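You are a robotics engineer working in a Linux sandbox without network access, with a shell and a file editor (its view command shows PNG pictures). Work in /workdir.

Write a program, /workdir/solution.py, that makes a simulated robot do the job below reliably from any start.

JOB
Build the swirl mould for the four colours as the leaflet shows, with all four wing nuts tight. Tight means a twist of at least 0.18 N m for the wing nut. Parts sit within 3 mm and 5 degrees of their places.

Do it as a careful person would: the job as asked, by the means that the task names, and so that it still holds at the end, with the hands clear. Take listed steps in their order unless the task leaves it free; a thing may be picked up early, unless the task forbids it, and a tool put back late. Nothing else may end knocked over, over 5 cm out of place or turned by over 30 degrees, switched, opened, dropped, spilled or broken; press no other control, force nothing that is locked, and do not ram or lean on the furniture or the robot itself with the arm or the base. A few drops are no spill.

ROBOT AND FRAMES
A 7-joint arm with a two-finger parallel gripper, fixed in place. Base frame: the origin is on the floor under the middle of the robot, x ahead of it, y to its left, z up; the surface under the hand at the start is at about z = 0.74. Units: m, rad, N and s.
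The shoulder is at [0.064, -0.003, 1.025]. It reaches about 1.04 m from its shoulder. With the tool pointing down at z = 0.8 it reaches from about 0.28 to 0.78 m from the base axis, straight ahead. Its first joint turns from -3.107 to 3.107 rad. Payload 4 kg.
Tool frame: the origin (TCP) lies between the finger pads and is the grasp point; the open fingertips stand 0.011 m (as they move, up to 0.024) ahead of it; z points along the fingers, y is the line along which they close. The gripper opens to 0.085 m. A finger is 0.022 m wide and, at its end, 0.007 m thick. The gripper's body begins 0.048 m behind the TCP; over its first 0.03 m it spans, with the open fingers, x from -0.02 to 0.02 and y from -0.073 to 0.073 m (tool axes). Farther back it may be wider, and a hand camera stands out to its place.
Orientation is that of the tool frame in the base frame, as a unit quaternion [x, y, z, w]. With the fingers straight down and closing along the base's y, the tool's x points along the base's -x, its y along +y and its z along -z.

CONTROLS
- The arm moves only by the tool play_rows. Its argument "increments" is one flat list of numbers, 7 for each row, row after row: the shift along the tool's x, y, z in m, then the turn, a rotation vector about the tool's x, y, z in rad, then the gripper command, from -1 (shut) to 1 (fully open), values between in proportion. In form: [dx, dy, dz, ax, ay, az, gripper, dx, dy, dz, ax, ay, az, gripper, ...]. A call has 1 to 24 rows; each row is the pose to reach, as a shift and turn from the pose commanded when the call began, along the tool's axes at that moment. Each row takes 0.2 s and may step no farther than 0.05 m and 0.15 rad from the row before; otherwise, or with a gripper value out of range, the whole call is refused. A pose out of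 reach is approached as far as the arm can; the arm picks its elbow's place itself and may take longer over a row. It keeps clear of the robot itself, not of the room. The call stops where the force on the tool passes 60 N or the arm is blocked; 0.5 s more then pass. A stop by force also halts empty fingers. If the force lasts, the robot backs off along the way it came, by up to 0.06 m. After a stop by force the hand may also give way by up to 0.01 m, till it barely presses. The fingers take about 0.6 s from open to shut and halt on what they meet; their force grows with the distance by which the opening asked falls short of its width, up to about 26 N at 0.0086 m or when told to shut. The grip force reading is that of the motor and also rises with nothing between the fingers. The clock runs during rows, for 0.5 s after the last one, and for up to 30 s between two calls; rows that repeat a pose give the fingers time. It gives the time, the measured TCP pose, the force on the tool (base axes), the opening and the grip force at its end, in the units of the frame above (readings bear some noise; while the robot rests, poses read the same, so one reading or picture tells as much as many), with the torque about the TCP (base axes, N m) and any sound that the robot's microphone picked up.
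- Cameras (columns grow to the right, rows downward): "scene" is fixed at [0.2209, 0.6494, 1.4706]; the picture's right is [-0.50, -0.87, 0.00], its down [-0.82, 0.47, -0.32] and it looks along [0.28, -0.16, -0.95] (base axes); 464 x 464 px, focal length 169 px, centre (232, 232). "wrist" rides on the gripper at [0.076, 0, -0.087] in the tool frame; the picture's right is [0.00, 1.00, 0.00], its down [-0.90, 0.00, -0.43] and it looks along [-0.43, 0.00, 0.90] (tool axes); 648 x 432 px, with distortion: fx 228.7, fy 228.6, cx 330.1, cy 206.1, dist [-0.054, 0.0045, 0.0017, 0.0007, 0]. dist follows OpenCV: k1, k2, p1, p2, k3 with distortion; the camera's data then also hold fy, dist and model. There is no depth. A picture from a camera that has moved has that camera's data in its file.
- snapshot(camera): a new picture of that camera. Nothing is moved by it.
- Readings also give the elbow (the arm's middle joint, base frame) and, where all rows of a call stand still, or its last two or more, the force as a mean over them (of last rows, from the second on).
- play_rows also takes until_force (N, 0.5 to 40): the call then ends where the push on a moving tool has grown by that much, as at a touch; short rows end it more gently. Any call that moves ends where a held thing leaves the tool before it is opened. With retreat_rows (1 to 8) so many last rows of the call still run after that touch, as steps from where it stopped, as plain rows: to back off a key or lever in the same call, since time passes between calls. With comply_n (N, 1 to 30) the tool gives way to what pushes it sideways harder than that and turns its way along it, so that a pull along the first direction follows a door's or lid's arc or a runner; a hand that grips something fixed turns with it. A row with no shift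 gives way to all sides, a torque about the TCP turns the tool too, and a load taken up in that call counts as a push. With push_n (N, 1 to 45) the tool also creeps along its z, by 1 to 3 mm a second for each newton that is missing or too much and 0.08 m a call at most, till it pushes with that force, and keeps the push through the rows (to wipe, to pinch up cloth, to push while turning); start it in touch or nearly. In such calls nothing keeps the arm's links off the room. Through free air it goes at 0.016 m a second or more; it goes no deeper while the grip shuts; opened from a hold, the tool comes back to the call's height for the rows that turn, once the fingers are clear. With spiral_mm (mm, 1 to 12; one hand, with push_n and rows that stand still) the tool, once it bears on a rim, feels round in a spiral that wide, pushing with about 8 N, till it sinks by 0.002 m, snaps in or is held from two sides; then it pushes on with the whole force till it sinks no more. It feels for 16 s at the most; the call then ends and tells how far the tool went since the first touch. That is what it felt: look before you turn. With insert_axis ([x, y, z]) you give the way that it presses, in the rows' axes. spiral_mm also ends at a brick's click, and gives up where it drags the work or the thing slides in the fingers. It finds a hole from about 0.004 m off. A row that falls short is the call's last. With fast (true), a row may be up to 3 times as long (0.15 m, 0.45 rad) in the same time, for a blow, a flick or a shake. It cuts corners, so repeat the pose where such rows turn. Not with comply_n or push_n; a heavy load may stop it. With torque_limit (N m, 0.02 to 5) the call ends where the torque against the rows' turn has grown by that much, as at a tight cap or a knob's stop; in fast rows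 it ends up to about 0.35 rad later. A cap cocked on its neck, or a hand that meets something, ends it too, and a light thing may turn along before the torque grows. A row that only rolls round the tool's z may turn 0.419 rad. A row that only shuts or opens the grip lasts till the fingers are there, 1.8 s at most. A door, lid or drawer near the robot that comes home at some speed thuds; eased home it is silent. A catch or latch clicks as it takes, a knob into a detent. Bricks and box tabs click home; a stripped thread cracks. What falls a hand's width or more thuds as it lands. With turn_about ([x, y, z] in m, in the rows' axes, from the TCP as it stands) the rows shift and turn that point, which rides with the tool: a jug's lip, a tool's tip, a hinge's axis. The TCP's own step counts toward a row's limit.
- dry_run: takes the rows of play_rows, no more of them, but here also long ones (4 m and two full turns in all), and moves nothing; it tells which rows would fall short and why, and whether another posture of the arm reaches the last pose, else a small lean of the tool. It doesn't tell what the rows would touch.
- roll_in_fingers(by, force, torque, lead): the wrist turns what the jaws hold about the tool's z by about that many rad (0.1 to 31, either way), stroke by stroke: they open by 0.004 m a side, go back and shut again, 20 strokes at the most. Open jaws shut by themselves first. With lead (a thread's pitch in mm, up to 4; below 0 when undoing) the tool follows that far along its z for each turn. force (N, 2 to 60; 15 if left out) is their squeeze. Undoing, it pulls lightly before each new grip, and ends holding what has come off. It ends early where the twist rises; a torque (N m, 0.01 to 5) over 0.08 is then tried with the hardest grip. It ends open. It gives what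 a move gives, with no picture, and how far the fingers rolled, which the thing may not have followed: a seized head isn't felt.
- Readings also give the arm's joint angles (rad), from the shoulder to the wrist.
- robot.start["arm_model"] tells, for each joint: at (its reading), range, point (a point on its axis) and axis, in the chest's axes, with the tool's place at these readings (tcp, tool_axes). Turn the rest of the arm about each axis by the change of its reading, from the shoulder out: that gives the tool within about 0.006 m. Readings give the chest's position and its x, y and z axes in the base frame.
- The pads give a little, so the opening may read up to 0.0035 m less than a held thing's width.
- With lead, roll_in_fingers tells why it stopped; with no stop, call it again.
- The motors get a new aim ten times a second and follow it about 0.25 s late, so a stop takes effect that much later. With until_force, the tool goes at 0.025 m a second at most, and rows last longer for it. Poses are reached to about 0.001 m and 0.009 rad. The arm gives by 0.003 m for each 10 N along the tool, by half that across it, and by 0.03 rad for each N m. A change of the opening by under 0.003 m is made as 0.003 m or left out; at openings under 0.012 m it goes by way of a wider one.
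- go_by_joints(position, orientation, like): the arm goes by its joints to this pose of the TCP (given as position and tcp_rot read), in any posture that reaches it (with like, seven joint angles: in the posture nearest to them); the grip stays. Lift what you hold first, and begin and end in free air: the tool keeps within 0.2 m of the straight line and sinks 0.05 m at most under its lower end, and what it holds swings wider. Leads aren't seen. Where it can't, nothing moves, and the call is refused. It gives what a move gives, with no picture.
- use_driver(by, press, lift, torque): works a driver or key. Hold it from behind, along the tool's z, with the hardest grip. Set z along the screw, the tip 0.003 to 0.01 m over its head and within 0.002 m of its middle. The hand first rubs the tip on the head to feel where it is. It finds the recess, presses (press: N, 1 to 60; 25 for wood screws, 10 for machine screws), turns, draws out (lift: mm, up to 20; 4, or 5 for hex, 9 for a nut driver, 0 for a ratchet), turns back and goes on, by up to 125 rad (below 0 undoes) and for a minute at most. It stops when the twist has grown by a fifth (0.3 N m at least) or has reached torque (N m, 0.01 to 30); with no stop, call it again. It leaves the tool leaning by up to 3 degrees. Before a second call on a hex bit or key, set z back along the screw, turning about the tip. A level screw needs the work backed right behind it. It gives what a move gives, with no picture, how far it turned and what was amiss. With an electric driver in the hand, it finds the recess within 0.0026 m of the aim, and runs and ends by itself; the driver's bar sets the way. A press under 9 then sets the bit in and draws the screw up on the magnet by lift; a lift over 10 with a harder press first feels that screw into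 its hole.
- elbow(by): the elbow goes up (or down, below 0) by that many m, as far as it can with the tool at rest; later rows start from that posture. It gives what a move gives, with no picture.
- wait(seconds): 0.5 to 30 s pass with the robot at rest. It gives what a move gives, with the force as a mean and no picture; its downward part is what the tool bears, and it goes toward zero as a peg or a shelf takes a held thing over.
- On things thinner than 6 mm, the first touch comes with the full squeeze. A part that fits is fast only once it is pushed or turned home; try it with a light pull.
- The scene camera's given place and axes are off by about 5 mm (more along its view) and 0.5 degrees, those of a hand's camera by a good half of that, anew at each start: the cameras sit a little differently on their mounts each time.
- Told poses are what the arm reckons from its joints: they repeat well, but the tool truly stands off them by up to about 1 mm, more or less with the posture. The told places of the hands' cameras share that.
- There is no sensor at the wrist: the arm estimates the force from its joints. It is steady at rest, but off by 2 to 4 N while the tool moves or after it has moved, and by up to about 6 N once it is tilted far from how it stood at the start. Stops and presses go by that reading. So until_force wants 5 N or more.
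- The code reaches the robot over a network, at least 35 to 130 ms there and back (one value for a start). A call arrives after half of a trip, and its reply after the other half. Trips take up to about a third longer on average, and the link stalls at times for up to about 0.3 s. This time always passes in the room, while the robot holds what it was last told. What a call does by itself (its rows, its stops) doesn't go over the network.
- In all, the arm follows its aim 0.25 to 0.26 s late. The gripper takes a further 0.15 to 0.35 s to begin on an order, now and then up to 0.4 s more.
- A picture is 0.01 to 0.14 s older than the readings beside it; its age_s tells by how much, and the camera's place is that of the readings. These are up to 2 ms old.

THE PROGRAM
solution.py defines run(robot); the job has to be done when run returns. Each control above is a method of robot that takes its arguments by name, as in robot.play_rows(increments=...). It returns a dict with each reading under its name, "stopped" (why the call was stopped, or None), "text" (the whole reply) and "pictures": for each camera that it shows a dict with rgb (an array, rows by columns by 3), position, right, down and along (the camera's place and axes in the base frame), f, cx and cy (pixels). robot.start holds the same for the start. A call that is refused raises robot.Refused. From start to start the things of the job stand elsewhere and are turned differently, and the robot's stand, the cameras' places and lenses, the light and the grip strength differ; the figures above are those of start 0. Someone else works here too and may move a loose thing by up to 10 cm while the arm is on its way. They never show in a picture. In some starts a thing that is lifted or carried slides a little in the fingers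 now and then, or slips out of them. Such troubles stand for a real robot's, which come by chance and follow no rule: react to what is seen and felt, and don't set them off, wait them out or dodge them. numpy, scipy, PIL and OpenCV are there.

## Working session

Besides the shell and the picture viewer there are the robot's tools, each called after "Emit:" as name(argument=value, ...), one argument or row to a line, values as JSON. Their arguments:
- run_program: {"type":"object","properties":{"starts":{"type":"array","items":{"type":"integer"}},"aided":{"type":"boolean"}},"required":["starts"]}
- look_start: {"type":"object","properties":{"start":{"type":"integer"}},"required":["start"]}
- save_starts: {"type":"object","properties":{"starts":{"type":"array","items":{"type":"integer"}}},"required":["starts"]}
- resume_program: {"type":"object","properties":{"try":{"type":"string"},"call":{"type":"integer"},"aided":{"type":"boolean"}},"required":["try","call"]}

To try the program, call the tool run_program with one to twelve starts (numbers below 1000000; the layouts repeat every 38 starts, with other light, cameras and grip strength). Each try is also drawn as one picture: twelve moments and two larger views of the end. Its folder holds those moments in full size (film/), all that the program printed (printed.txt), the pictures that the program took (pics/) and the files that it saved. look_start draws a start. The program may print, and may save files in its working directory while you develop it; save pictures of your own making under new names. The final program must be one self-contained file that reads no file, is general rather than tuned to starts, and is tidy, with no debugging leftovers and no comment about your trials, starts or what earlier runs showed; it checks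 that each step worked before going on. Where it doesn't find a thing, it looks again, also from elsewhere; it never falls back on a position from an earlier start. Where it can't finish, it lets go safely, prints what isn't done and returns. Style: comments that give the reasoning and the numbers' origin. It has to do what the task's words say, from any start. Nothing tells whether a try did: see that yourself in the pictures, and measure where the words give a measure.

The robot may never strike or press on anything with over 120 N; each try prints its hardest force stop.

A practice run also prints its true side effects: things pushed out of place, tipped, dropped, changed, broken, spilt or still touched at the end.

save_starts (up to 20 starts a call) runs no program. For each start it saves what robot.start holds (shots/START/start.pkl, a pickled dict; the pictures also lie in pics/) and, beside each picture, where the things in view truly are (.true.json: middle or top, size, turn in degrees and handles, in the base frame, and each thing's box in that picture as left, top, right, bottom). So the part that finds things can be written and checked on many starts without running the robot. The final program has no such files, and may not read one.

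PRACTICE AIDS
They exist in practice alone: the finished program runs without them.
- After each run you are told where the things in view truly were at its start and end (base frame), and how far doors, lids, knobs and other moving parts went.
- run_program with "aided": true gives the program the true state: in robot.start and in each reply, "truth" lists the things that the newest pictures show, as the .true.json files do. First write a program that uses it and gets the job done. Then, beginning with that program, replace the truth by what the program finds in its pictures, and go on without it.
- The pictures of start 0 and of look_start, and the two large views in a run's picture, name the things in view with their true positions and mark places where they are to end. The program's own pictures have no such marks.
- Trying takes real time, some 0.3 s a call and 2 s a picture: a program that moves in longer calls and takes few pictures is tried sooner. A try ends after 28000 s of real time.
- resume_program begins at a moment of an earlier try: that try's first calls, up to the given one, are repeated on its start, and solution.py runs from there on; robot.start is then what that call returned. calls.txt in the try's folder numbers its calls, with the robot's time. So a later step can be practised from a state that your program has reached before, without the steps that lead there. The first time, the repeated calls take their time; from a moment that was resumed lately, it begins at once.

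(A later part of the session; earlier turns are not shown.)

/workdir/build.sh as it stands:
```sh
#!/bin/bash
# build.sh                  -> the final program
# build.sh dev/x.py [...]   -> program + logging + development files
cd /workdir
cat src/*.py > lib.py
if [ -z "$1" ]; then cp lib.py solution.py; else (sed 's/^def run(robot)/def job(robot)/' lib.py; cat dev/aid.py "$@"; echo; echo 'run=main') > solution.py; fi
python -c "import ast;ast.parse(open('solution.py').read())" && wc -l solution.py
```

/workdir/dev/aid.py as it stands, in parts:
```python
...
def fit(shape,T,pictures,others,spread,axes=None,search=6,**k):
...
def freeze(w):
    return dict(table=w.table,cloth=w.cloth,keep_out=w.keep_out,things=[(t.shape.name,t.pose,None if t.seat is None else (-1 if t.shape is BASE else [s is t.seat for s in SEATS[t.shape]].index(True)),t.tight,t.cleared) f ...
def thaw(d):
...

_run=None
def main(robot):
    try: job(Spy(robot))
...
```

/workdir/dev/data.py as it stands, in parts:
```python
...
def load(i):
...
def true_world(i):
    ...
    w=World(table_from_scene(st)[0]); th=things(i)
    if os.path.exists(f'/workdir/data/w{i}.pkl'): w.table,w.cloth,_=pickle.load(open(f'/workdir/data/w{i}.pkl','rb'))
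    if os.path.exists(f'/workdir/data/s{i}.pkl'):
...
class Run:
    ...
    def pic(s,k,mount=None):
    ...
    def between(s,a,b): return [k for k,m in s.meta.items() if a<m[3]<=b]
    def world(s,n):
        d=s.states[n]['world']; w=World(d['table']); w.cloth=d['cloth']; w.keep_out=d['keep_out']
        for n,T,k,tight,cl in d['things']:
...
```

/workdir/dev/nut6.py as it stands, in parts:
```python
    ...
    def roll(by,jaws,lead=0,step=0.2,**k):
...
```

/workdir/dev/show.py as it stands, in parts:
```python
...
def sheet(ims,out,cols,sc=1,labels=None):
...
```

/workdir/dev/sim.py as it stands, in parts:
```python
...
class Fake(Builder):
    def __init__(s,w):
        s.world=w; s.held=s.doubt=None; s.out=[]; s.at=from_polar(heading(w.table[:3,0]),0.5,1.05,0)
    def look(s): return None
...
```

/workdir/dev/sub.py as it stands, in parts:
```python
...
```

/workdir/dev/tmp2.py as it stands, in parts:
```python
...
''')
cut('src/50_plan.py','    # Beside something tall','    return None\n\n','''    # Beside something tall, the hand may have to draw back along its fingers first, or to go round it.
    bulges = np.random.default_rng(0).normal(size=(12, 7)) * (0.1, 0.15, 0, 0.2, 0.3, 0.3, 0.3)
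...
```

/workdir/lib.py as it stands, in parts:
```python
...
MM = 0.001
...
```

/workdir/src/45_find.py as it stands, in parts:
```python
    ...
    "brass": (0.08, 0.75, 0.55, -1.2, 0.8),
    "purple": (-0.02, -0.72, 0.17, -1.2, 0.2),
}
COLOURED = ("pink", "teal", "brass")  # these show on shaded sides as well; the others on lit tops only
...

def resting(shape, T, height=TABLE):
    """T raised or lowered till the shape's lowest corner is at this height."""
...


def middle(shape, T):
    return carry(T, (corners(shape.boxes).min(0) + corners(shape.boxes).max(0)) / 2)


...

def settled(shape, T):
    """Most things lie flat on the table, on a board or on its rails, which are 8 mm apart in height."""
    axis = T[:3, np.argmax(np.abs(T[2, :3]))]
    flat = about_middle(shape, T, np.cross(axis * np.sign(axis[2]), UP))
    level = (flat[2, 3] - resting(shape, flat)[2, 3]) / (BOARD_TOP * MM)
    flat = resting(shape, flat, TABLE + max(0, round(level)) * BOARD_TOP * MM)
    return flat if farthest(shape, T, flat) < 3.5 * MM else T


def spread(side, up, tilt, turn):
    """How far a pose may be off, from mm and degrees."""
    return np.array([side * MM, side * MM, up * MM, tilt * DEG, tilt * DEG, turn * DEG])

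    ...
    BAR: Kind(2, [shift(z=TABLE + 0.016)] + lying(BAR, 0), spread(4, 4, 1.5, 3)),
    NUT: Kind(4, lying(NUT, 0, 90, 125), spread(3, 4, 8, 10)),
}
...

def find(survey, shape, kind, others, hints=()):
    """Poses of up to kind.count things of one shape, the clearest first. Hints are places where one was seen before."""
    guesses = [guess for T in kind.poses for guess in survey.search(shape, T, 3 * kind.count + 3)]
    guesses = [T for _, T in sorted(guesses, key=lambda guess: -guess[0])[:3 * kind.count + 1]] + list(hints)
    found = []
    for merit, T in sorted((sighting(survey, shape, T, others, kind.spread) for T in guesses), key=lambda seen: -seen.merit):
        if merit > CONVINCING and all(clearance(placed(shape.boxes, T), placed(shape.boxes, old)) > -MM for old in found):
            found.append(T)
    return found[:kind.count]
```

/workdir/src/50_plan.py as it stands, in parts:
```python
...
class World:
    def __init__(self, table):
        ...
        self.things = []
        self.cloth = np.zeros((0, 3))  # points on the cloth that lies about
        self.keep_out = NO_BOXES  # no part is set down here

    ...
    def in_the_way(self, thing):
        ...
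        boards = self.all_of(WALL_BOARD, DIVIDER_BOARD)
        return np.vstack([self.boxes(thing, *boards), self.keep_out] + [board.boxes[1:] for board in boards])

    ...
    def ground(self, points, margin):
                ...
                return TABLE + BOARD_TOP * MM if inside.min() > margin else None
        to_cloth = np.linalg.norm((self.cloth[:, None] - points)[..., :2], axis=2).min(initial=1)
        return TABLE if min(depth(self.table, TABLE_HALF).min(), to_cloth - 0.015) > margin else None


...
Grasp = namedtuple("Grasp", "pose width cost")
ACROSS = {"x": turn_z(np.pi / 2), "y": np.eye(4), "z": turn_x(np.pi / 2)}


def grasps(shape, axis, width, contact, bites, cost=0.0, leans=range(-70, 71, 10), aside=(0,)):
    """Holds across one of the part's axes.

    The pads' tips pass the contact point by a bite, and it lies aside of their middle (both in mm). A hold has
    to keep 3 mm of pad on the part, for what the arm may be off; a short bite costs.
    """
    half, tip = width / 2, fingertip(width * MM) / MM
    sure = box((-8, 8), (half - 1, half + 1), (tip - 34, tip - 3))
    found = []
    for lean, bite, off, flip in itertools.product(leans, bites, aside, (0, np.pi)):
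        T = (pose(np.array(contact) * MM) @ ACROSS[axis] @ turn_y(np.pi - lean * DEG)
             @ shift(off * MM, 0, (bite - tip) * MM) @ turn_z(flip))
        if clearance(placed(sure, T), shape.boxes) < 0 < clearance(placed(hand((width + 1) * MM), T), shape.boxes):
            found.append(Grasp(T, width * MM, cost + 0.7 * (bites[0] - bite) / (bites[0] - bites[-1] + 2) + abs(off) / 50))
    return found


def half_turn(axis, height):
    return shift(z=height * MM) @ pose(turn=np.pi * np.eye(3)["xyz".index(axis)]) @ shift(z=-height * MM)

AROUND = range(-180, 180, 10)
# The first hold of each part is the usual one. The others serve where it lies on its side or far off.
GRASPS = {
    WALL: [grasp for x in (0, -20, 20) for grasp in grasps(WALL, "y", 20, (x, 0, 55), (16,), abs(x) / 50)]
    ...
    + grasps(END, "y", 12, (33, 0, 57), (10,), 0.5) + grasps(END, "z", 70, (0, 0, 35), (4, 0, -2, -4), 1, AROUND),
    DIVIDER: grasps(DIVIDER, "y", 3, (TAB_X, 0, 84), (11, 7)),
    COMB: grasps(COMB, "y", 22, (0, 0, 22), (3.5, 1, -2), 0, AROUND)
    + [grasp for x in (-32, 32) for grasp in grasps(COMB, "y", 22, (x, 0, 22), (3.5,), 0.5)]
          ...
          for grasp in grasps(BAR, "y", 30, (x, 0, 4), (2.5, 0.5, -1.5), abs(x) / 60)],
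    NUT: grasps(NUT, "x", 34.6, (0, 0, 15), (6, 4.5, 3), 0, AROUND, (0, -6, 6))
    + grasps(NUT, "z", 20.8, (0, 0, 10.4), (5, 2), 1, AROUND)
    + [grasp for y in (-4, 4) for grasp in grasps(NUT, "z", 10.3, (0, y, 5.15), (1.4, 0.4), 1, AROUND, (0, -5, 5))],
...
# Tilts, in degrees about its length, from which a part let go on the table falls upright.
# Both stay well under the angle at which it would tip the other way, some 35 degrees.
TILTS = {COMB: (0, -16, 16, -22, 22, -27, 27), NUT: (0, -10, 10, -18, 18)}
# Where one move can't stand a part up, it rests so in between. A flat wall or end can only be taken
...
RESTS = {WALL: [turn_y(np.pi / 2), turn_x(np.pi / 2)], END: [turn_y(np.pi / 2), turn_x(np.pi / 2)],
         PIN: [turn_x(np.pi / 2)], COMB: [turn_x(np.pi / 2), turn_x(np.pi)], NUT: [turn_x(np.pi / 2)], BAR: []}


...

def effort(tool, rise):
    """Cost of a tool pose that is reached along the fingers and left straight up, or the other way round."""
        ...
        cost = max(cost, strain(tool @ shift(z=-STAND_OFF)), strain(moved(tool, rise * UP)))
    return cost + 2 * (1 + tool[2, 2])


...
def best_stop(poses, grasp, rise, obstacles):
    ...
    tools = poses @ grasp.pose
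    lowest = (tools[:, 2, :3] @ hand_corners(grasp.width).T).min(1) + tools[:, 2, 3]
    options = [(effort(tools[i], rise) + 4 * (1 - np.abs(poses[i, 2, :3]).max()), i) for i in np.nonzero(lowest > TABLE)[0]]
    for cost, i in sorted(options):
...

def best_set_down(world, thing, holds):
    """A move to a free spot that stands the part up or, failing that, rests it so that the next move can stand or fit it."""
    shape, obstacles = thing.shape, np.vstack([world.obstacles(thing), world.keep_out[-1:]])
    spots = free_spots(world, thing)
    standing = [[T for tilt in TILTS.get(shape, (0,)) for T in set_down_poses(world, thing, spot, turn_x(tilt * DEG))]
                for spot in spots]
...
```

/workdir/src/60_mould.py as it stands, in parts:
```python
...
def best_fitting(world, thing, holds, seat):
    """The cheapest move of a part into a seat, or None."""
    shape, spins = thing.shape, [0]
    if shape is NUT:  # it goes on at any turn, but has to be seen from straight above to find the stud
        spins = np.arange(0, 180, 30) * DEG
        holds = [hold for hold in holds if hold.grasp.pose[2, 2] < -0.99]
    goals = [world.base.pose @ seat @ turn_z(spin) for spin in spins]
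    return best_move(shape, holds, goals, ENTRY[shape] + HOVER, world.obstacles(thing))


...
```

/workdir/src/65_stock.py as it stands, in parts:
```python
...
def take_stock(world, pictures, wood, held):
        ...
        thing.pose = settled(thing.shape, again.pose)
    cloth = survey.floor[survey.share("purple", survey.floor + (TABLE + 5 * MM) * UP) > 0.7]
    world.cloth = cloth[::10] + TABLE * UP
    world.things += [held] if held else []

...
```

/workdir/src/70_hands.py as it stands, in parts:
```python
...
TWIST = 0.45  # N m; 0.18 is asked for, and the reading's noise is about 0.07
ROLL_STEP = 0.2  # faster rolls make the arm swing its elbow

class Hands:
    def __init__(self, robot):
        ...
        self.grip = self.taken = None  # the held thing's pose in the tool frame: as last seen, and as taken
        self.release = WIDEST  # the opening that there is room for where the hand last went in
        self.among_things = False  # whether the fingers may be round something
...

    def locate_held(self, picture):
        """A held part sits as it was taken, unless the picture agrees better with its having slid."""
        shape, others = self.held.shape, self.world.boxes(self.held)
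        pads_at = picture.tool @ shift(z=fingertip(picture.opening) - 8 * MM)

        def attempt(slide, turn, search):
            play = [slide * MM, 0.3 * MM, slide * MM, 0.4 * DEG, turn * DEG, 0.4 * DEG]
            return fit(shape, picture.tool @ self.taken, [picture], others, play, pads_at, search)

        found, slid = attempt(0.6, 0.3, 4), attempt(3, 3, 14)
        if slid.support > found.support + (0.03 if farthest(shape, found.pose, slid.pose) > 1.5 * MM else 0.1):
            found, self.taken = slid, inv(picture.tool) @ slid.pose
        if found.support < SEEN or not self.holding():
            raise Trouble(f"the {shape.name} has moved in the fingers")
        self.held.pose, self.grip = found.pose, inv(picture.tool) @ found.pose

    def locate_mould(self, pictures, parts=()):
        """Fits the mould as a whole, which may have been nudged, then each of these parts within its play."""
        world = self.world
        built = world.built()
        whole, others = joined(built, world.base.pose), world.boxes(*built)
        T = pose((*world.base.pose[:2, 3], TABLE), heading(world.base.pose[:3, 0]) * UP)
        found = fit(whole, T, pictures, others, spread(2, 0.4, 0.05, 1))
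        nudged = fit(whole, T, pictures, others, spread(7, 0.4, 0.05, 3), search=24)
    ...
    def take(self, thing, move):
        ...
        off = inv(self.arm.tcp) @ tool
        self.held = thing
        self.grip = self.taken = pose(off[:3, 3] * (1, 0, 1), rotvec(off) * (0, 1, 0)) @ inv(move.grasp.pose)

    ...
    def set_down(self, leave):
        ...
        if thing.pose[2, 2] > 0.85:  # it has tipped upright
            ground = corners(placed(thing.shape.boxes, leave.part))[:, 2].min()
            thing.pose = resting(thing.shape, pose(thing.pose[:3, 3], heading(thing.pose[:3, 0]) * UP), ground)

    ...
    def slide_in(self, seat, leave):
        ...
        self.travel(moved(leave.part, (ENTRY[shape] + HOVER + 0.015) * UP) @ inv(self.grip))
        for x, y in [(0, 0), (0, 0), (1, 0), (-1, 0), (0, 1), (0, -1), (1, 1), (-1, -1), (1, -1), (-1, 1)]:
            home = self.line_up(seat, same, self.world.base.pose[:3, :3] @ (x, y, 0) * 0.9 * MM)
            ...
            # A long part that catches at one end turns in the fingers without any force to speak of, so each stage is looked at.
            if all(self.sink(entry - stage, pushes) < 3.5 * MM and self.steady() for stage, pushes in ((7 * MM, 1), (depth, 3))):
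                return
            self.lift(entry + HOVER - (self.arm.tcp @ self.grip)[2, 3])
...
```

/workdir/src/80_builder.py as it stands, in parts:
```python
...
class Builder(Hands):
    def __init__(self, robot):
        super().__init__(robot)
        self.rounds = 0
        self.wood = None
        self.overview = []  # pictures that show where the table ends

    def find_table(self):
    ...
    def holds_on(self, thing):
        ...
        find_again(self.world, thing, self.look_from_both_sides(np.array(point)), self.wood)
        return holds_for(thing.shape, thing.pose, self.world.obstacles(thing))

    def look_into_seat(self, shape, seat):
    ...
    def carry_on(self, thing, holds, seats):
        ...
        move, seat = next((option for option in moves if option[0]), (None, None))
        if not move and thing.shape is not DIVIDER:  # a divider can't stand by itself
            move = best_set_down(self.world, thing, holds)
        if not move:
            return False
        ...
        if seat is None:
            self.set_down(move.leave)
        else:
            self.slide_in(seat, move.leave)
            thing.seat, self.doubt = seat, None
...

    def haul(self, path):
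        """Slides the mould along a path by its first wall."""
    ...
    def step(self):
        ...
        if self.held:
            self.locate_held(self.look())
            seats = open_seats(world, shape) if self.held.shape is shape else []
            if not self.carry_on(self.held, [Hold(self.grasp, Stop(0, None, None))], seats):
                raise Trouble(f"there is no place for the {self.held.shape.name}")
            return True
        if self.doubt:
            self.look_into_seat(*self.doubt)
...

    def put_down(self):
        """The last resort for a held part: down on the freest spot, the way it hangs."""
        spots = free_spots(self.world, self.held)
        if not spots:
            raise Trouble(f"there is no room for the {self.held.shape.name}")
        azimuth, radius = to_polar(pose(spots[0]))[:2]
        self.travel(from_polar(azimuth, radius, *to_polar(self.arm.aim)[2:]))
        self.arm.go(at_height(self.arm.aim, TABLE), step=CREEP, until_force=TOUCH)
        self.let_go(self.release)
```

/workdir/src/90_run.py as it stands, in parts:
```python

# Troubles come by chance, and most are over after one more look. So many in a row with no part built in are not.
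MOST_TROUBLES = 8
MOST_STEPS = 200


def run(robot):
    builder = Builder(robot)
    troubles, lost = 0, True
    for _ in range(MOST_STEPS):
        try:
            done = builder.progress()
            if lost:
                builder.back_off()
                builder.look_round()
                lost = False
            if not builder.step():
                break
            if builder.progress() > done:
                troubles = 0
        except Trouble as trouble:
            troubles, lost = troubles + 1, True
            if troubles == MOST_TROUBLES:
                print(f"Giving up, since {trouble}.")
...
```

```bash
cd /workdir/dev; python - <<'E'
from sub import *
# --- grasps
cut('src/50_plan.py','ACROSS = {','def half_turn','''ACROSS = {"x": turn_z(np.pi / 2), "y": np.eye(4), "z": turn_x(np.pi / 2)}


def grasps(shape, axis, width, contact, bites, cost=0.0, leans=range(-70, 71, 10), aside=(0,), spare=3, skews=(0,)):
    """Holds across one of the part's axes, or so many degrees askew of it.

    The pads' tips pass the contact point by a bite, and it lies aside of their middle (both in mm). A hold has
    to keep some mm of both pads on the part to spare, for what the arm may be off; a short bite costs.
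    """
    half, tip = width / 2, fingertip(width * MM) / MM
    sure = [box((spare - 11, 11 - spare), (side * half - 1, side * half + 1), (tip - 34, tip - spare)) for side in (-1, 1)]
    found = []
    for skew, lean, bite, off, flip in itertools.product(skews, leans, bites, aside, (0, np.pi)):
        T = (pose(np.array(contact) * MM, skew * DEG * UP) @ ACROSS[axis] @ turn_y(np.pi - lean * DEG)
             @ shift(off * MM, 0, (bite - tip) * MM) @ turn_z(flip))
        if max(clearance(placed(pad, T), shape.boxes) for pad in sure) < 0 < clearance(placed(hand((width + 1) * MM), T), shape.boxes):
            found.append(Grasp(T, width * MM, cost + 0.7 * (bites[0] - bite) / (bites[0] - bites[-1] + 2) + abs(off) / 50))
    return found


''')
sub('src/50_plan.py',
'''AROUND = range(-180, 180, 10)
''','''AROUND = range(-180, 180, 10)
SIDEWAYS = [side * lean for side in (-1, 1) for lean in range(40, 111, 10)]
''',
'''    DIVIDER: grasps(DIVIDER, "y", 3, (TAB_X, 0, 84), (11, 7)),
''','''    # Held by the tab's edges, a divider shows the camera its face. Lying flat, it offers no more than its 3 mm.
    DIVIDER: grasps(DIVIDER, "x", 38, (TAB_X, 0, 83), (9, 6, 3), 0, range(-110, 111, 10))
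    + grasps(DIVIDER, "x", 38, (TAB_X, 0, 83), (0.3,), 1.5, SIDEWAYS, (-11, 0, 11), spare=0),
''',
'''    NUT: grasps(NUT, "x", 34.6, (0, 0, 15), (6, 4.5, 3), 0, AROUND, (0, -6, 6))
''','''    # A lying nut's barrel may roll on by 11 degrees, which lowers one wing.
    NUT: grasps(NUT, "x", 34.6, (0, 0, 15), (6, 4.5, 3), 0, AROUND, (0, -6, 6))
    + grasps(NUT, "x", 34.6, (0, 0, 15), (6, 4.5), 0.2, SIDEWAYS, (0, -6, 6), skews=(-11, 11))
''',
'''# Both stay well under the angle at which it would tip the other way, some 35 degrees.
TILTS = {COMB: (0, -16, 16, -22, 22, -27, 27), NUT: (0, -10, 10, -18, 18)}''',
'''# Comb and nut would tip the other way at some 35 degrees. A divider can't stand by itself.
TILTS = {COMB: (0, -16, 16, -22, 22, -27, 27), NUT: (0, -10, 10, -18, 18), DIVIDER: ()}''',
'''NUT: [turn_x(np.pi / 2)], BAR: []}''','''NUT: [turn_x(np.pi / 2)],
         DIVIDER: [turn_x(np.pi / 2), turn_x(-np.pi / 2)], BAR: []}''',
'''    return cost + 2 * (1 + tool[2, 2])
''','''    slant = math.acos(-tool[2, :3] @ SIGHT)  # a picture from the side tells little of how far off a thing is
    return cost + 2 * (1 + tool[2, 2]) + max(0, slant - 55 * DEG)
''',
'''def effort(tool, rise):''','''SIGHT = unit(np.array([-0.076, 0, 0.087 + 0.015]))  # from the hand camera to the fingertips, in the tool frame


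def effort(tool, rise):''')
sub('src/60_mould.py','''    shape, spins = thing.shape, [0]
    if shape is NUT:  # it goes on at any turn, but has to be seen from straight above to find the stud
        spins = np.arange(0, 180, 30) * DEG
        holds = [hold for hold in holds if hold.grasp.pose[2, 2] < -0.99]
    goals = [world.base.pose @ seat @ turn_z(spin) for spin in spins]
    return best_move(shape, holds, goals, ENTRY[shape] + HOVER, world.obstacles(thing))
''','''    shape = thing.shape
    goals = [world.base.pose @ seat @ turn_z(spin * DEG) for spin in (range(0, 180, 20) if shape is NUT else [0])]
    return best_move(shape, holds, goals, ENTRY[shape] + HOVER, world.obstacles(thing))
''')
E
grep -n "def t_find" -A30 t_find.py | head -5; cat t_find.py; ls ../data | tr '\n' ' '; cd ..; ./build.sh dev/full.py; cd dev; time OMP_NUM_THREADS=1 python sim.py 0 1 2 3 11 14 19 35
```

```text
from data import *
import time
SETS=[0,1,2,3,4,5,6,7,8,9,10,11,12,13,14,17,18,19,22,28,31,33,34,35]
def err(shape,P,th):
    best=(9,0)
    for x in th:
        if x[0] is shape:
            opts=[x[1]@S for S in SAME.get(shape,[np.eye(4),turn_z(np.pi)] if shape is BASE else [np.eye(4)])]
            if shape is NUT and abs(x[1][2,2])<0.7: opts+=[T@half_turn('x',10.4) for T in opts]
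            best=min(best,(np.linalg.norm((middle(shape,P)-middle(shape,x[1]))[:2 if 'board' in shape.name else 3]),min(gap(P,T)[1] for T in opts)))
    return best
def report(w,th):
    out=[]
    for shape,kind in KINDS.items():
        got=w.all_of(shape); o=''
        if len(got)<kind.count: o+=f' MISSING{kind.count-len(got)}'
        for t in got:
            e,a=err(shape,t.pose,th)
            if e<5 and(e>(0.01 if shape is LEAFLET else 0.004) or a>(15 if shape in(NUT,PIN) else 2)*DEG): o+=f' ({e*1000:.0f},{a/DEG:.0f})'
        if o: out.append(shape.name+o)
    return '  '.join(out)
def one(i):
    pics,th,M,d=load(i); pics=pics[:9]; t0=time.time()
    wood=wood_colour(pics); w=World(find_table(pics,wood))
    b=[x[1] for x in th if x[0] is BASE][0]; M2=calibrate(pics,M,b)
    for p in pics: p.set_mount(M2)
    take_stock(w,pics,wood); pickle.dump((w.table,w.cloth,[(t.shape.name,t.pose) for t in w.things]),open(f'/workdir/data/w{i}.pkl','wb'))
    return f'{i} '+report(w,th)+f' cloth {len(w.cloth)} {time.time()-t0:.0f}s'
if __name__=='__main__':
    from multiprocessing import Pool
    with Pool(2) as p:
        for o in p.imap(one,[int(a) for a in sys.argv[1:]] or SETS): print(o,flush=True)
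s0.pkl s1.pkl s10.pkl s11.pkl s12.pkl s13.pkl s14.pkl s17.pkl s18.pkl s19.pkl s2.pkl s22.pkl s28.pkl s3.pkl s31.pkl s33.pkl s34.pkl s35.pkl s4.pkl s5.pkl s6.pkl s7.pkl s8.pkl s9.pkl w0.pkl w1.pkl w10.pkl w11.pkl w12.pkl w13.pkl w14.pkl w17.pkl w18.pkl w19.pkl w2.pkl w22.pkl w28.pkl w3.pkl w31.pkl w33.pkl w34.pkl w35.pkl w4.pkl w5.pkl w6.pkl w7.pkl w8.pkl w9.pkl 2063 solution.py
0 bs0/0 ns30/42 H35,3 n20/70 18s
1 cs0/16 bs0/0 nR20/20 H75,0 w20/20 n40/50 23s
2 n40/50 nR0/0 15s
3 bs20/20 H15,4 b20/20 n50/40 nR20/20 nR0/0 23s
11 cs0/27 ns30/42 H75,0 wR20/70 w50/40 d20/20 n40/50 25s
14 nR10/10 H105,48 d20/20 d40/40 n60/30 nR0/0 n60/30 24s
19 cs0/16 H29,8 d20/20 d30/30 n40/50 n60/30 n40/50 14s
35 ns20/52 H24,0 cs0/63 nR0/0 !no nut is found that can be taken [0] 19s
real	1m31.819s
user	2m41.633s
sys	0m0.409s
```

```bash
cd /workdir/dev; python - <<'E'
from sub import *
cut('src/45_find.py','def resting(','def middle(','''def lowest(shape, T):
    return carry(T, shape.edges[:, 0])[:, 2].min()


def resting(shape, T, height=TABLE):
    """T raised or lowered till the shape's lowest point is at this height."""
    return moved(T, (height - lowest(shape, T)) * UP)


''')
cut('src/45_find.py','def settled(','def spread(','''def settled(shape, T):
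    """Most things rest on the table, on a board or on its rails, which are 8 mm apart in height, and lie flat."""
    axis = T[:3, np.argmax(np.abs(T[2, :3]))]
    for option in (about_middle(shape, T, np.cross(axis * np.sign(axis[2]), UP)), T):
        level = max(0, round((lowest(shape, option) - TABLE) / (BOARD_TOP * MM)))
        option = resting(shape, option, TABLE + level * BOARD_TOP * MM)
        if farthest(shape, T, option) < 3.5 * MM and gap(T, option)[1] < 6 * DEG:
            return option
    return T


''')
cut('src/45_find.py','def find(survey',None,'''def find(survey, shape, kind, others, hints=()):
    """Poses of up to kind.count things of one shape, the clearest first. Hints are places where one was seen before."""
    def new(T):
        return all(clearance(placed(shape.boxes, T), placed(shape.boxes, old)) > -MM for old in found)

    guesses = [guess for T in kind.poses for guess in survey.search(shape, T, 6 * kind.count)]
    guesses = [T for _, T in sorted(guesses, key=lambda guess: -guess[0])]
    sightings = [sighting(survey, shape, T, others, kind.spread) for T in hints]
    found = []
    # One thing gives rise to many guesses, so they are tried a few at a time, and weeded after each find.
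    for _ in range(kind.count + 1):
        sightings += [sighting(survey, shape, T, others, kind.spread) for T in guesses[:4]]
        best = max((seen for seen in sightings if new(seen.pose)), key=lambda seen: seen.merit, default=None)
        found += [best.pose] if best and best.merit > CONVINCING else []
        guesses = [T for T in guesses[4:] if new(T)]
        if len(found) == kind.count:
            break
    return found


''')
sub('src/45_find.py','lying(NUT, 0, 90, 125)','lying(NUT, 0, 90, 118)')
sub('src/70_hands.py','''            ground = corners(placed(thing.shape.boxes, leave.part))[:, 2].min()
''','''            ground = lowest(thing.shape, leave.part)
''')
sub('src/50_plan.py','''    lowest = (tools[:, 2, :3] @ hand_corners(grasp.width).T).min(1) + tools[:, 2, 3]
''','''    heights = (tools[:, 2, :3] @ hand_corners(grasp.width).T).min(1) + tools[:, 2, 3]
''','np.nonzero(lowest > TABLE)','np.nonzero(heights > TABLE)')
E
cd ..; ./build.sh dev/full.py; cd dev; cat > t_clutter.py <<'E'
from data import *
import time
def one(name):
    r=Run(name); n=min(k for k,s in r.states.items() if s['tag']=='step'); w=r.world(n)
    pics=[r.pic(k) for k in r.between(0,n)[1:]]; wood=r.states[n]['wood']
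    w0=r.world(n); w.things=[w.base]; t0=time.time()
    take_stock(w,pics,wood,None)
    print(name,' '.join(f'{s.name}:{len(w.all_of(s))}' for s in KINDS if len(w.all_of(s))!=KINDS[s].count),round(time.time()-t0))
    w=w0
    sv=table_survey(w,pics,wood); sv.cover(w.boxes(*w.all_of(WALL_BOARD,DIVIDER_BOARD)))
    s=sv.share('something',sv.floor+(TABLE+5*MM)*UP)
    return np.dstack([s>0.7,s,s])*255
from multiprocessing import Pool
with Pool(2) as p: ims=p.map(one,sys.argv[1:])
sheet(ims,'/tmp/a.png',2,1.5)
E
OMP_NUM_THREADS=1 python t_clutter.py 023_start49 023_start52 023_start55 023_start41
```

```text
2078 solution.py
023_start49 nut:3 27
023_start41  28
023_start52  25
023_start55  26
```

View /tmp/a.png

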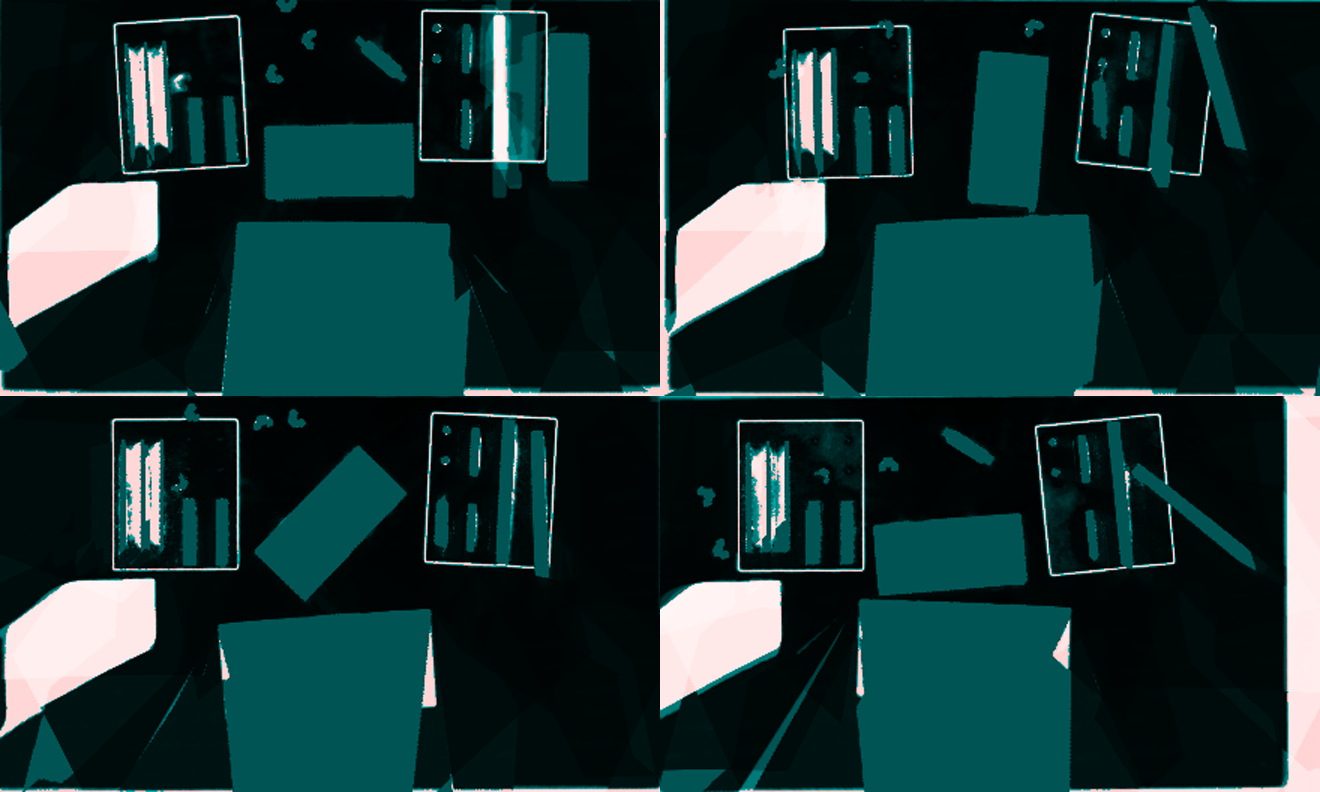

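```bash
cd /workdir/dev; python - <<'E'
from sub import *
sub('src/45_find.py','''    "purple": (-0.02, -0.72, 0.17, -1.2, 0.2),
''','')
sub('src/65_stock.py','''    cloth = survey.floor[survey.share("purple", survey.floor + (TABLE + 5 * MM) * UP) > 0.7]
    world.cloth = cloth[::10] + TABLE * UP
''','''    # What is left over is the cloth, or a part that wasn't recognised. The boards' rims are too thin to count.
    survey.cover(world.boxes(*world.all_of(WALL_BOARD, DIVIDER_BOARD)))
    odd = survey.share("something", survey.floor + (TABLE + 5 * MM) * UP) > 0.65
    spots = survey.floor[cv2.erode(odd.astype(np.uint8), np.ones((3, 3))) > 0]
    spots = np.unique(np.rint(spots / 0.02), axis=0) * 0.02 + TABLE * UP
    world.clutter = np.vstack([NO_BOXES] + [placed(box((-12, 12), (-12, 12), (0, 30)), pose(spot)) for spot in spots])
''')
sub('src/50_plan.py','''        self.cloth = np.zeros((0, 3))  # points on the cloth that lies about
''','''        self.clutter = NO_BOXES  # places that aren't bare, though nothing known stands there
''','''self.boxes(thing, *boards), self.keep_out]''','''self.boxes(thing, *boards), self.keep_out, self.clutter]''',
'''        to_cloth = np.linalg.norm((self.cloth[:, None] - points)[..., :2], axis=2).min(initial=1)
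        return TABLE if min(depth(self.table, TABLE_HALF).min(), to_cloth - 0.015) > margin else None
''','''        return TABLE if depth(self.table, TABLE_HALF).min() > margin else None
''',
'''def best_set_down(world, thing, holds):''','''def best_set_down(world, thing, holds, spots):''',
'''    spots = free_spots(world, thing)
    standing''','''    standing''')
cut('src/70_hands.py','    def locate_held','    def locate_mould','''    def locate_held(self, picture):
        """A held part sits as it was taken, unless the picture agrees better with its having slid or swung."""
        shape, others, tool = self.held.shape, self.world.boxes(self.held), picture.tool
        # It can move only in the plane of the pads, and its weight draws it down.
        frame = tool @ shift(z=fingertip(picture.opening) - 8 * MM) @ turn_y(np.arctan2(-tool[2, 0], -tool[2, 2]))
        wobble = WOBBLE.get(shape, 0.4) * DEG

        def attempt(side, down, turn, search, swing=0):
            start = frame @ turn_y(swing * DEG) @ inv(frame) @ tool @ self.taken
            play = [side * MM, 0.3 * MM, down * MM, wobble, wobble + turn * DEG, wobble]
            return fit(shape, start, [picture], others, play, frame, search)

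        found, slid = attempt(0.6, 0.6, 0, 4), attempt(1.2, 4, 1.6, 14)
        if slid.support < SEEN:
            swung = max((attempt(2, 4, 3, 14, swing) for swing in range(-90, 91, 6)), key=lambda one: one.support * (one.count > 30))
            slid = swung if swung.support > SEEN + 0.1 else slid
        if slid.support > found.support + 0.06:
            found, self.taken = slid, inv(tool) @ slid.pose
        if found.support < SEEN or not self.holding():
            raise Trouble(f"the {shape.name} has moved in the fingers")
        self.held.pose, self.grip = found.pose, inv(tool) @ found.pose

''')
sub('src/70_hands.py','''ROLL_STEP = 0.2''','''WOBBLE = {DIVIDER: 0.8, NUT: 5}  # degrees; the pads don't square up what they hold by edges 3 mm wide
ROLL_STEP = 0.2''',
'''[(0, 0), (0, 0), (1, 0), (-1, 0), (0, 1), (0, -1), (1, 1), (-1, -1), (1, -1), (-1, 1)]''','''[(0, 0), (0, 0), (1, 0), (-1, 0), (0, 1), (0, -1)]''',
'''            if all(self.sink(entry - stage, pushes) < 3.5 * MM and self.steady() for stage, pushes in ((7 * MM, 1), (depth, 3))):
''','''            if all(self.sink(entry - stage, pushes) < min(stage / 2, 6 * MM) and self.steady() for stage, pushes in ((7 * MM, 1), (depth, 3))):
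''',
'''        self.held = thing
        self.grip =''','''        self.held, self.retried = thing, False
        self.grip =''',
'''        self.release = WIDEST  #''','''        self.retried = False  # whether the held part has had its second chance
        self.release = WIDEST  #''')
sub('src/80_builder.py','''        self.rounds = 0
''','''        self.rounds = 0
        self.setbacks = 0  # since a part was last built in
        self.random = np.random.default_rng(0)
''',
'''        return holds_for(thing.shape, thing.pose, self.world.obstacles(thing))
''','''        # What failed once might fail again, so setbacks bring some chance into the choice.
        return [Hold(grasp, take._replace(cost=take.cost + self.random.uniform(0, min(0.3 * self.setbacks, 2))))
                for grasp, take in holds_for(thing.shape, thing.pose, self.world.obstacles(thing))]

    def spots_for(self, thing):
        """Free spots, the best first; after setbacks, others first."""
        spots = free_spots(self.world, thing)
        return list(np.roll(spots, -(self.setbacks // 2), axis=0))
''',
'''        if not move and thing.shape is not DIVIDER:  # a divider can't stand by itself
            move = best_set_down(self.world, thing, holds)
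''','''        move = move or best_set_down(self.world, thing, holds, self.spots_for(thing))
''',
'''            self.set_down(move.leave)
''','''            self.set_down(move.leave)
            self.setbacks += bool(seats)
''',
'''            self.locate_held(self.look())
            seats = open_seats(world, shape) if self.held.shape is shape else []
            if not self.carry_on(self.held, [Hold(self.grasp, Stop(0, None, None))], seats):
                raise Trouble(f"there is no place for the {self.held.shape.name}")
            return True
''','''            self.see_to_held(open_seats(world, shape) if self.held.shape is shape else [])
            return True
''',
'''    def haul(self, path):''','''    def see_to_held(self, seats):
        """A part that is still in the hand after a trouble gets one more try. Then it is put down, to be taken anew."""
        if not self.retried:
            self.retried = True
            self.locate_held(self.look())
            self.grasp = self.grasp._replace(pose=inv(self.grip))
            if self.carry_on(self.held, [Hold(self.grasp, Stop(0, None, None))], seats):
                return
        name = self.held.shape.name
        self.put_down()
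        raise Trouble(f"the {name} had to be put down")

    def haul(self, path):''')
cut('src/80_builder.py','    def put_down(self):',None,'''    def put_down(self):
        """The last resort for a held part, however it sits in the fingers: down on a free spot, by feel."""
        height = OVERHEAD + np.linalg.norm(corners(placed(self.held.shape.boxes, self.grip)), axis=1).max()
        self.follow(rows_along(climb(self.arm.aim, height, 0.6)))
        for turn, spot in itertools.product((to_polar(self.arm.aim)[3:], [0]), self.spots_for(self.held)):
            top, bottom = (from_polar(*to_polar(pose(spot))[:2], z, *turn) for z in (height, TABLE))
            if all(joints(T) is not None for T in (top, bottom)):
                self.travel(top)
                self.arm.go(bottom, step=CREEP, until_force=TOUCH)
                self.let_go(self.release)
                return
        raise Trouble(f"there is no room for the {self.held.shape.name}")


''')
open('/workdir/src/90_run.py','w').write('''# Troubles come by chance, and most are over after one more look. So many in a row with no part built in are not.
MOST_SETBACKS = 16


def run(robot):
    builder = Builder(robot)
    record, lost = 0, True
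    while builder.setbacks < MOST_SETBACKS:
        try:
            if lost:
                builder.back_off()
                builder.look_round()
                lost = False
            if not builder.step():
                break
        except Trouble as trouble:
            print(f"Setback: {trouble}.")
            builder.setbacks, lost = builder.setbacks + 1, True
        if builder.progress() > record:
            record, builder.setbacks = builder.progress(), 0
    builder.finish()
''')
sub('dev/aid.py','cloth=w.cloth','clutter=w.clutter',"w.cloth=d['cloth']","w.clutter=d.get('clutter',NO_BOXES)",
'''_run=None
''','''MOST_SETBACKS=5
_bo=Builder.back_off
def _limit(h):
    if h.robot.t>LIMIT: h.setbacks=99
    _bo(h)
LIMIT=2000; Builder.back_off=_limit
''')
sub('dev/data.py',"w.table,w.cloth,_=pickle.load(open(f'/workdir/data/w{i}.pkl','rb'))","w.table,c,_=pickle.load(open(f'/workdir/data/w{i}.pkl','rb')); w.clutter=np.vstack([NO_BOXES]+[placed(box((-12,12),(-12,12),(0,30)),pose(p)) for p in c[::4]])",
"w.cloth=d['cloth']","w.clutter=d.get('clutter',NO_BOXES)")
sub('dev/sim.py','s.held=s.doubt=None;','s.held=s.doubt=None; s.setbacks=0;')
E
cd ..; ./build.sh dev/quick.py; cd dev; time OMP_NUM_THREADS=1 python sim.py 11 3
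```

```text
2113 solution.py
11 cs0/27 ns30/42 H75,0 wR20/70 w50/40 d20/20 n40/50 22s
3 bs20/20 H15,4 b20/20 n50/40 nR20/20 nR0/0 21s
real	0m23.819s
user	0m44.276s
sys	0m0.145s
```

Emit:
run_program(
  starts=[41,49,52,55],
  aided=true,
)

```text
start 41: the program ran to its end; ended at 897 s after 440 calls; force stops 0; side effects: none; picture: runs/024_start41/film.png
truly, at the start (base frame, m): mould base middle [0.532, 0.408, 0.796], turned -41.0 degrees; long mould wall middle [0.132, 0.693, 0.781], turned -84.0 degrees; long mould wall middle [0.206, 0.564, 0.783], turned 50.0 degrees; slotted mould end middle [0.208, 0.465, 0.783], turned 50.0 degrees; slotted mould end middle [0.304, 0.581, 0.783], turned 50.0 degrees; divider middle [0.677, 0.095, 0.796], turned 45.0 degrees; divider middle [0.704, 0.068, 0.796], turned -135.0 degrees; divider middle [0.731, 0.041, 0.796], turned 45.0 degrees; spacer comb middle [0.355, 0.282, 0.754], turned -77.0 degrees; clamp bar middle [0.641, 0.23, 0.76], turned -45.0 degrees; clamp bar middle [0.687, 0.184, 0.76], turned -45.0 degrees; wing nut middle [0.79, -0.021, 0.747], turned 75.0 degrees; wing nut middle [0.598, 0.115, 0.755], turned 100.0 degrees; wing nut middle [0.846, 0.076, 0.747], turned -116.0 degrees; wing nut middle [0.492, 0.195, 0.747], turned 137.0 degrees; divider board middle [0.658, 0.114, 0.753], turned -45.0 degrees
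truly, at the end (base frame, m): mould base middle [0.524, 0.398, 0.796], turned -45.0 degrees; long mould wall middle [0.56, 0.434, 0.795], turned 135.0 degrees; long mould wall middle [0.487, 0.361, 0.795], turned -45.0 degrees; slotted mould end middle [0.602, 0.32, 0.795], turned 45.0 degrees; divider middle [0.54, 0.412, 0.808], turned 135.0 degrees; divider middle [0.524, 0.399, 0.808], turned -45.0 degrees; divider middle [0.731, 0.041, 0.796], turned 45.0 degrees; spacer comb middle [0.355, 0.282, 0.754], turned -77.0 degrees; clamp bar middle [0.05, 0.601, 0.744], turned 120.0 degrees; clamp bar middle [0.687, 0.184, 0.76], turned -45.0 degrees; mould wall board middle [0.229, 0.545, 0.756], turned -40.0 degrees
Setback: the mould can't be held to slide it.
Setback: the mould can't be held to slide it.
Setback: the mould can't be held to slide it.
Setback: the mould can't be held to slide it.
Setback: the mould can't be held to slide it.
Setback: the mould can't be held to slide it.
Setback: the mould can't be held to slide it.
Not done: 1 divider(s) to put in, 1 comb(s) to put in, 2 bar(s) to put in, 4 nut(s) to put in.

start 49: the program ran to its end; ended at 1183 s after 636 calls; force stops 0; side effects: none; picture: runs/024_start49/film.png
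truly, at the start (base frame, m): mould base middle [0.555, 0.466, 0.796], turned -44.0 degrees; brass pin middle [0.23, 0.418, 0.798], turned -46.0 degrees; brass pin middle [0.273, 0.46, 0.798], turned -46.0 degrees; long mould wall middle [0.155, 0.713, 0.75], turned 44.0 degrees; long mould wall middle [0.225, 0.588, 0.783], turned 44.0 degrees; slotted mould end middle [0.216, 0.489, 0.783], turned 44.0 degrees; slotted mould end middle [0.324, 0.593, 0.783], turned 44.0 degrees; divider middle [0.705, 0.132, 0.796], turned 48.0 degrees; divider middle [0.734, 0.106, 0.796], turned -132.0 degrees; divider middle [0.762, 0.081, 0.796], turned 48.0 degrees; spacer comb middle [0.352, 0.384, 0.754], turned -85.0 degrees; clamp bar middle [0.66, 0.265, 0.76], turned -42.0 degrees; clamp bar middle [0.709, 0.222, 0.76], turned -42.0 degrees; wing nut middle [0.426, 0.253, 0.747], turned -146.0 degrees; wing nut middle [0.664, 0.132, 0.755], turned -145.0 degrees; wing nut middle [0.41, 0.172, 0.747], turned -52.0 degrees
truly, at the end (base frame, m): mould base middle [0.504, 0.415, 0.796], turned -44.0 degrees; brass pin middle [0.54, 0.452, 0.798], turned 0.0 degrees; brass pin middle [0.468, 0.378, 0.798], turned -91.0 degrees; long mould wall middle [0.54, 0.453, 0.795], turned -44.0 degrees; long mould wall middle [0.467, 0.377, 0.795], turned -44.0 degrees; slotted mould end middle [0.424, 0.492, 0.795], turned -134.0 degrees; divider middle [0.489, 0.4, 0.808], turned 136.0 degrees; divider middle [0.503, 0.416, 0.808], turned -44.0 degrees; divider middle [0.519, 0.429, 0.808], turned 136.0 degrees; spacer comb middle [0.504, 0.415, 0.828], turned 46.0 degrees; clamp bar middle [0.594, 0.328, 0.834], turned -44.0 degrees; clamp bar middle [0.414, 0.503, 0.834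], turned -44.0 degrees; wing nut middle [0.45, 0.54, 0.854], turned -144.0 degrees; wing nut middle [0.377, 0.466, 0.854], turned 175.0 degrees; mould wall board middle [0.246, 0.566, 0.756], turned -46.0 degrees; swirl mould leaflet middle [0.709, 0.631, 0.873], turned -46.0 degrees
Setback: no nut is found that can be taken.
The mould is built and its four nuts are tight.

start 52: the program ran to its end; ended at 1407 s after 755 calls; force stops 0; side effects: none; picture: runs/024_start52/film.png
truly, at the start (base frame, m): mould base middle [0.506, 0.49, 0.796], turned 41.0 degrees; brass pin middle [0.28, 0.529, 0.798], turned -51.0 degrees; long mould wall middle [0.139, 0.705, 0.783], turned 61.0 degrees; long mould wall middle [0.244, 0.661, 0.783], turned 39.0 degrees; slotted mould end middle [0.226, 0.563, 0.783], turned 39.0 degrees; slotted mould end middle [0.343, 0.657, 0.783], turned 39.0 degrees; divider middle [0.716, 0.21, 0.796], turned 47.0 degrees; divider middle [0.743, 0.184, 0.796], turned -133.0 degrees; divider middle [0.771, 0.158, 0.796], turned 47.0 degrees; spacer comb middle [0.341, 0.584, 0.762], turned -134.0 degrees; clamp bar middle [0.674, 0.345, 0.76], turned -43.0 degrees; clamp bar middle [0.722, 0.3, 0.76], turned -43.0 degrees; wing nut middle [0.64, 0.213, 0.758], turned -48.0 degrees; wing nut middle [0.536, 0.178, 0.755], turned 82.0 degrees; wing nut middle [0.328, 0.383, 0.747], turned 170.0 degrees; divider board middle [0.696, 0.229, 0.753], turned -43.0 degrees
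truly, at the end (base frame, m): mould base middle [0.44, 0.409, 0.796], turned -5.0 degrees; brass pin middle [0.435, 0.357, 0.798], turned -169.0 degrees; brass pin middle [0.445, 0.461, 0.798], turned 120.0 degrees; long mould wall middle [0.435, 0.357, 0.795], turned -5.0 degrees; long mould wall middle [0.445, 0.462, 0.795], turned 175.0 degrees; slotted mould end middle [0.55, 0.401, 0.795], turned 85.0 degrees; divider middle [0.437, 0.389, 0.808], turned 175.0 degrees; divider middle [0.44, 0.411, 0.808], turned -5.0 degrees; divider middle [0.441, 0.432, 0.808], turned 175.0 degrees; spacer comb middle [0.44, 0.41, 0.828], turned -95.0 degrees; clamp bar middle [0.314, 0.421, 0.834], turned -5.0 degrees; clamp bar middle [0.566, 0.397, 0.834], turned -5.0 degrees; wing nut middle [0.774, 0.062, 0.747], turned -15.0 degrees; wing nut middle [0.565, 0.363, 0.845], turned -3.0 degrees; wing nut middle [0.561, 0.346, 0.854], turned -176.0 degrees; wing nut middle [0.453, 0.237, 0.747], turned 45.0 degrees
Setback: the arm did not get where it should (stopped in row 4: the held thing left the tool; the commanded pose is now the measured one).
Setback: the end does not go in.
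Setback: the nut does not show in its seat.
Setback: the nut does not turn down.
Setback: the nut does not turn down.
Setback: the nut does not turn down.
Setback: the nut does not turn down.
Setback: the nut does not turn down.
Not done: 3 nut(s) to put in, a nut to tighten.

start 55: the program ran to its end; ended at 716 s after 348 calls; force stops 0; side effects: none; picture: runs/024_start55/film.png
truly, at the start (base frame, m): mould base middle [0.551, 0.303, 0.796], turned -179.0 degrees; brass pin middle [0.258, 0.337, 0.798], turned -48.0 degrees; brass pin middle [0.302, 0.377, 0.798], turned -48.0 degrees; long mould wall middle [0.23, 0.57, 0.783], turned -133.0 degrees; long mould wall middle [0.259, 0.507, 0.783], turned 42.0 degrees; slotted mould end middle [0.247, 0.408, 0.783], turned 42.0 degrees; slotted mould end middle [0.359, 0.508, 0.783], turned 42.0 degrees; divider middle [0.748, 0.024, 0.796], turned 45.0 degrees; divider middle [0.775, -0.003, 0.796], turned -135.0 degrees; divider middle [0.802, -0.03, 0.796], turned 45.0 degrees; spacer comb middle [0.395, 0.46, 0.762], turned 42.0 degrees; clamp bar middle [0.711, 0.16, 0.76], turned -45.0 degrees; clamp bar middle [0.757, 0.114, 0.76], turned -45.0 degrees; wing nut middle [0.504, 0.066, 0.747], turned 151.0 degrees; wing nut middle [0.592, -0.047, 0.747], turned -111.0 degrees; wing nut middle [0.454, 0.109, 0.747], turned -97.0 degrees
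truly, at the end (base frame, m): mould base middle [0.527, 0.282, 0.796], turned 177.0 degrees; long mould wall middle [0.53, 0.334, 0.795], turned 177.0 degrees; long mould wall middle [0.525, 0.23, 0.795], turned -3.0 degrees; slotted mould end middle [0.637, 0.276, 0.795], turned 87.0 degrees; slotted mould end middle [0.418, 0.287, 0.795], turned -93.0 degrees; divider middle [0.747, 0.026, 0.796], turned 45.0 degrees; divider middle [0.756, 0.016, 0.804], turned -135.0 degrees; divider middle [0.802, -0.03, 0.796], turned 45.0 degrees; spacer comb middle [0.395, 0.46, 0.762], turned 42.0 degrees; clamp bar middle [0.711, 0.16, 0.76], turned -45.0 degrees; clamp bar middle [0.757, 0.114, 0.76], turned -45.0 degrees; wing nut middle [0.504, 0.066, 0.747], turned 151.0 degrees; wing nut middle [0.705, 0.036, 0.755], turned 18.0 degrees; wing nut middle [0.592, -0.047, 0.747], turned -111.0 degrees; wing nut middle [0.454, 0.109, 0.747], turned -97.0 degrees; divider board middle [0.729, 0.043, 0.753], turned -45.0 degrees
Setback: the arm did not get where it should (stopped in row 4: the held thing left the tool; the commanded pose is now the measured one).
Setback: the divider is not where it was.
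Setback: the divider is not where it was.
Setback: the divider is not where it was.
Setback: the divider is not where it was.
Not done: 3 divider(s) to put in, 1 comb(s) to put in, 2 bar(s) to put in, 4 nut(s) to put in.
```

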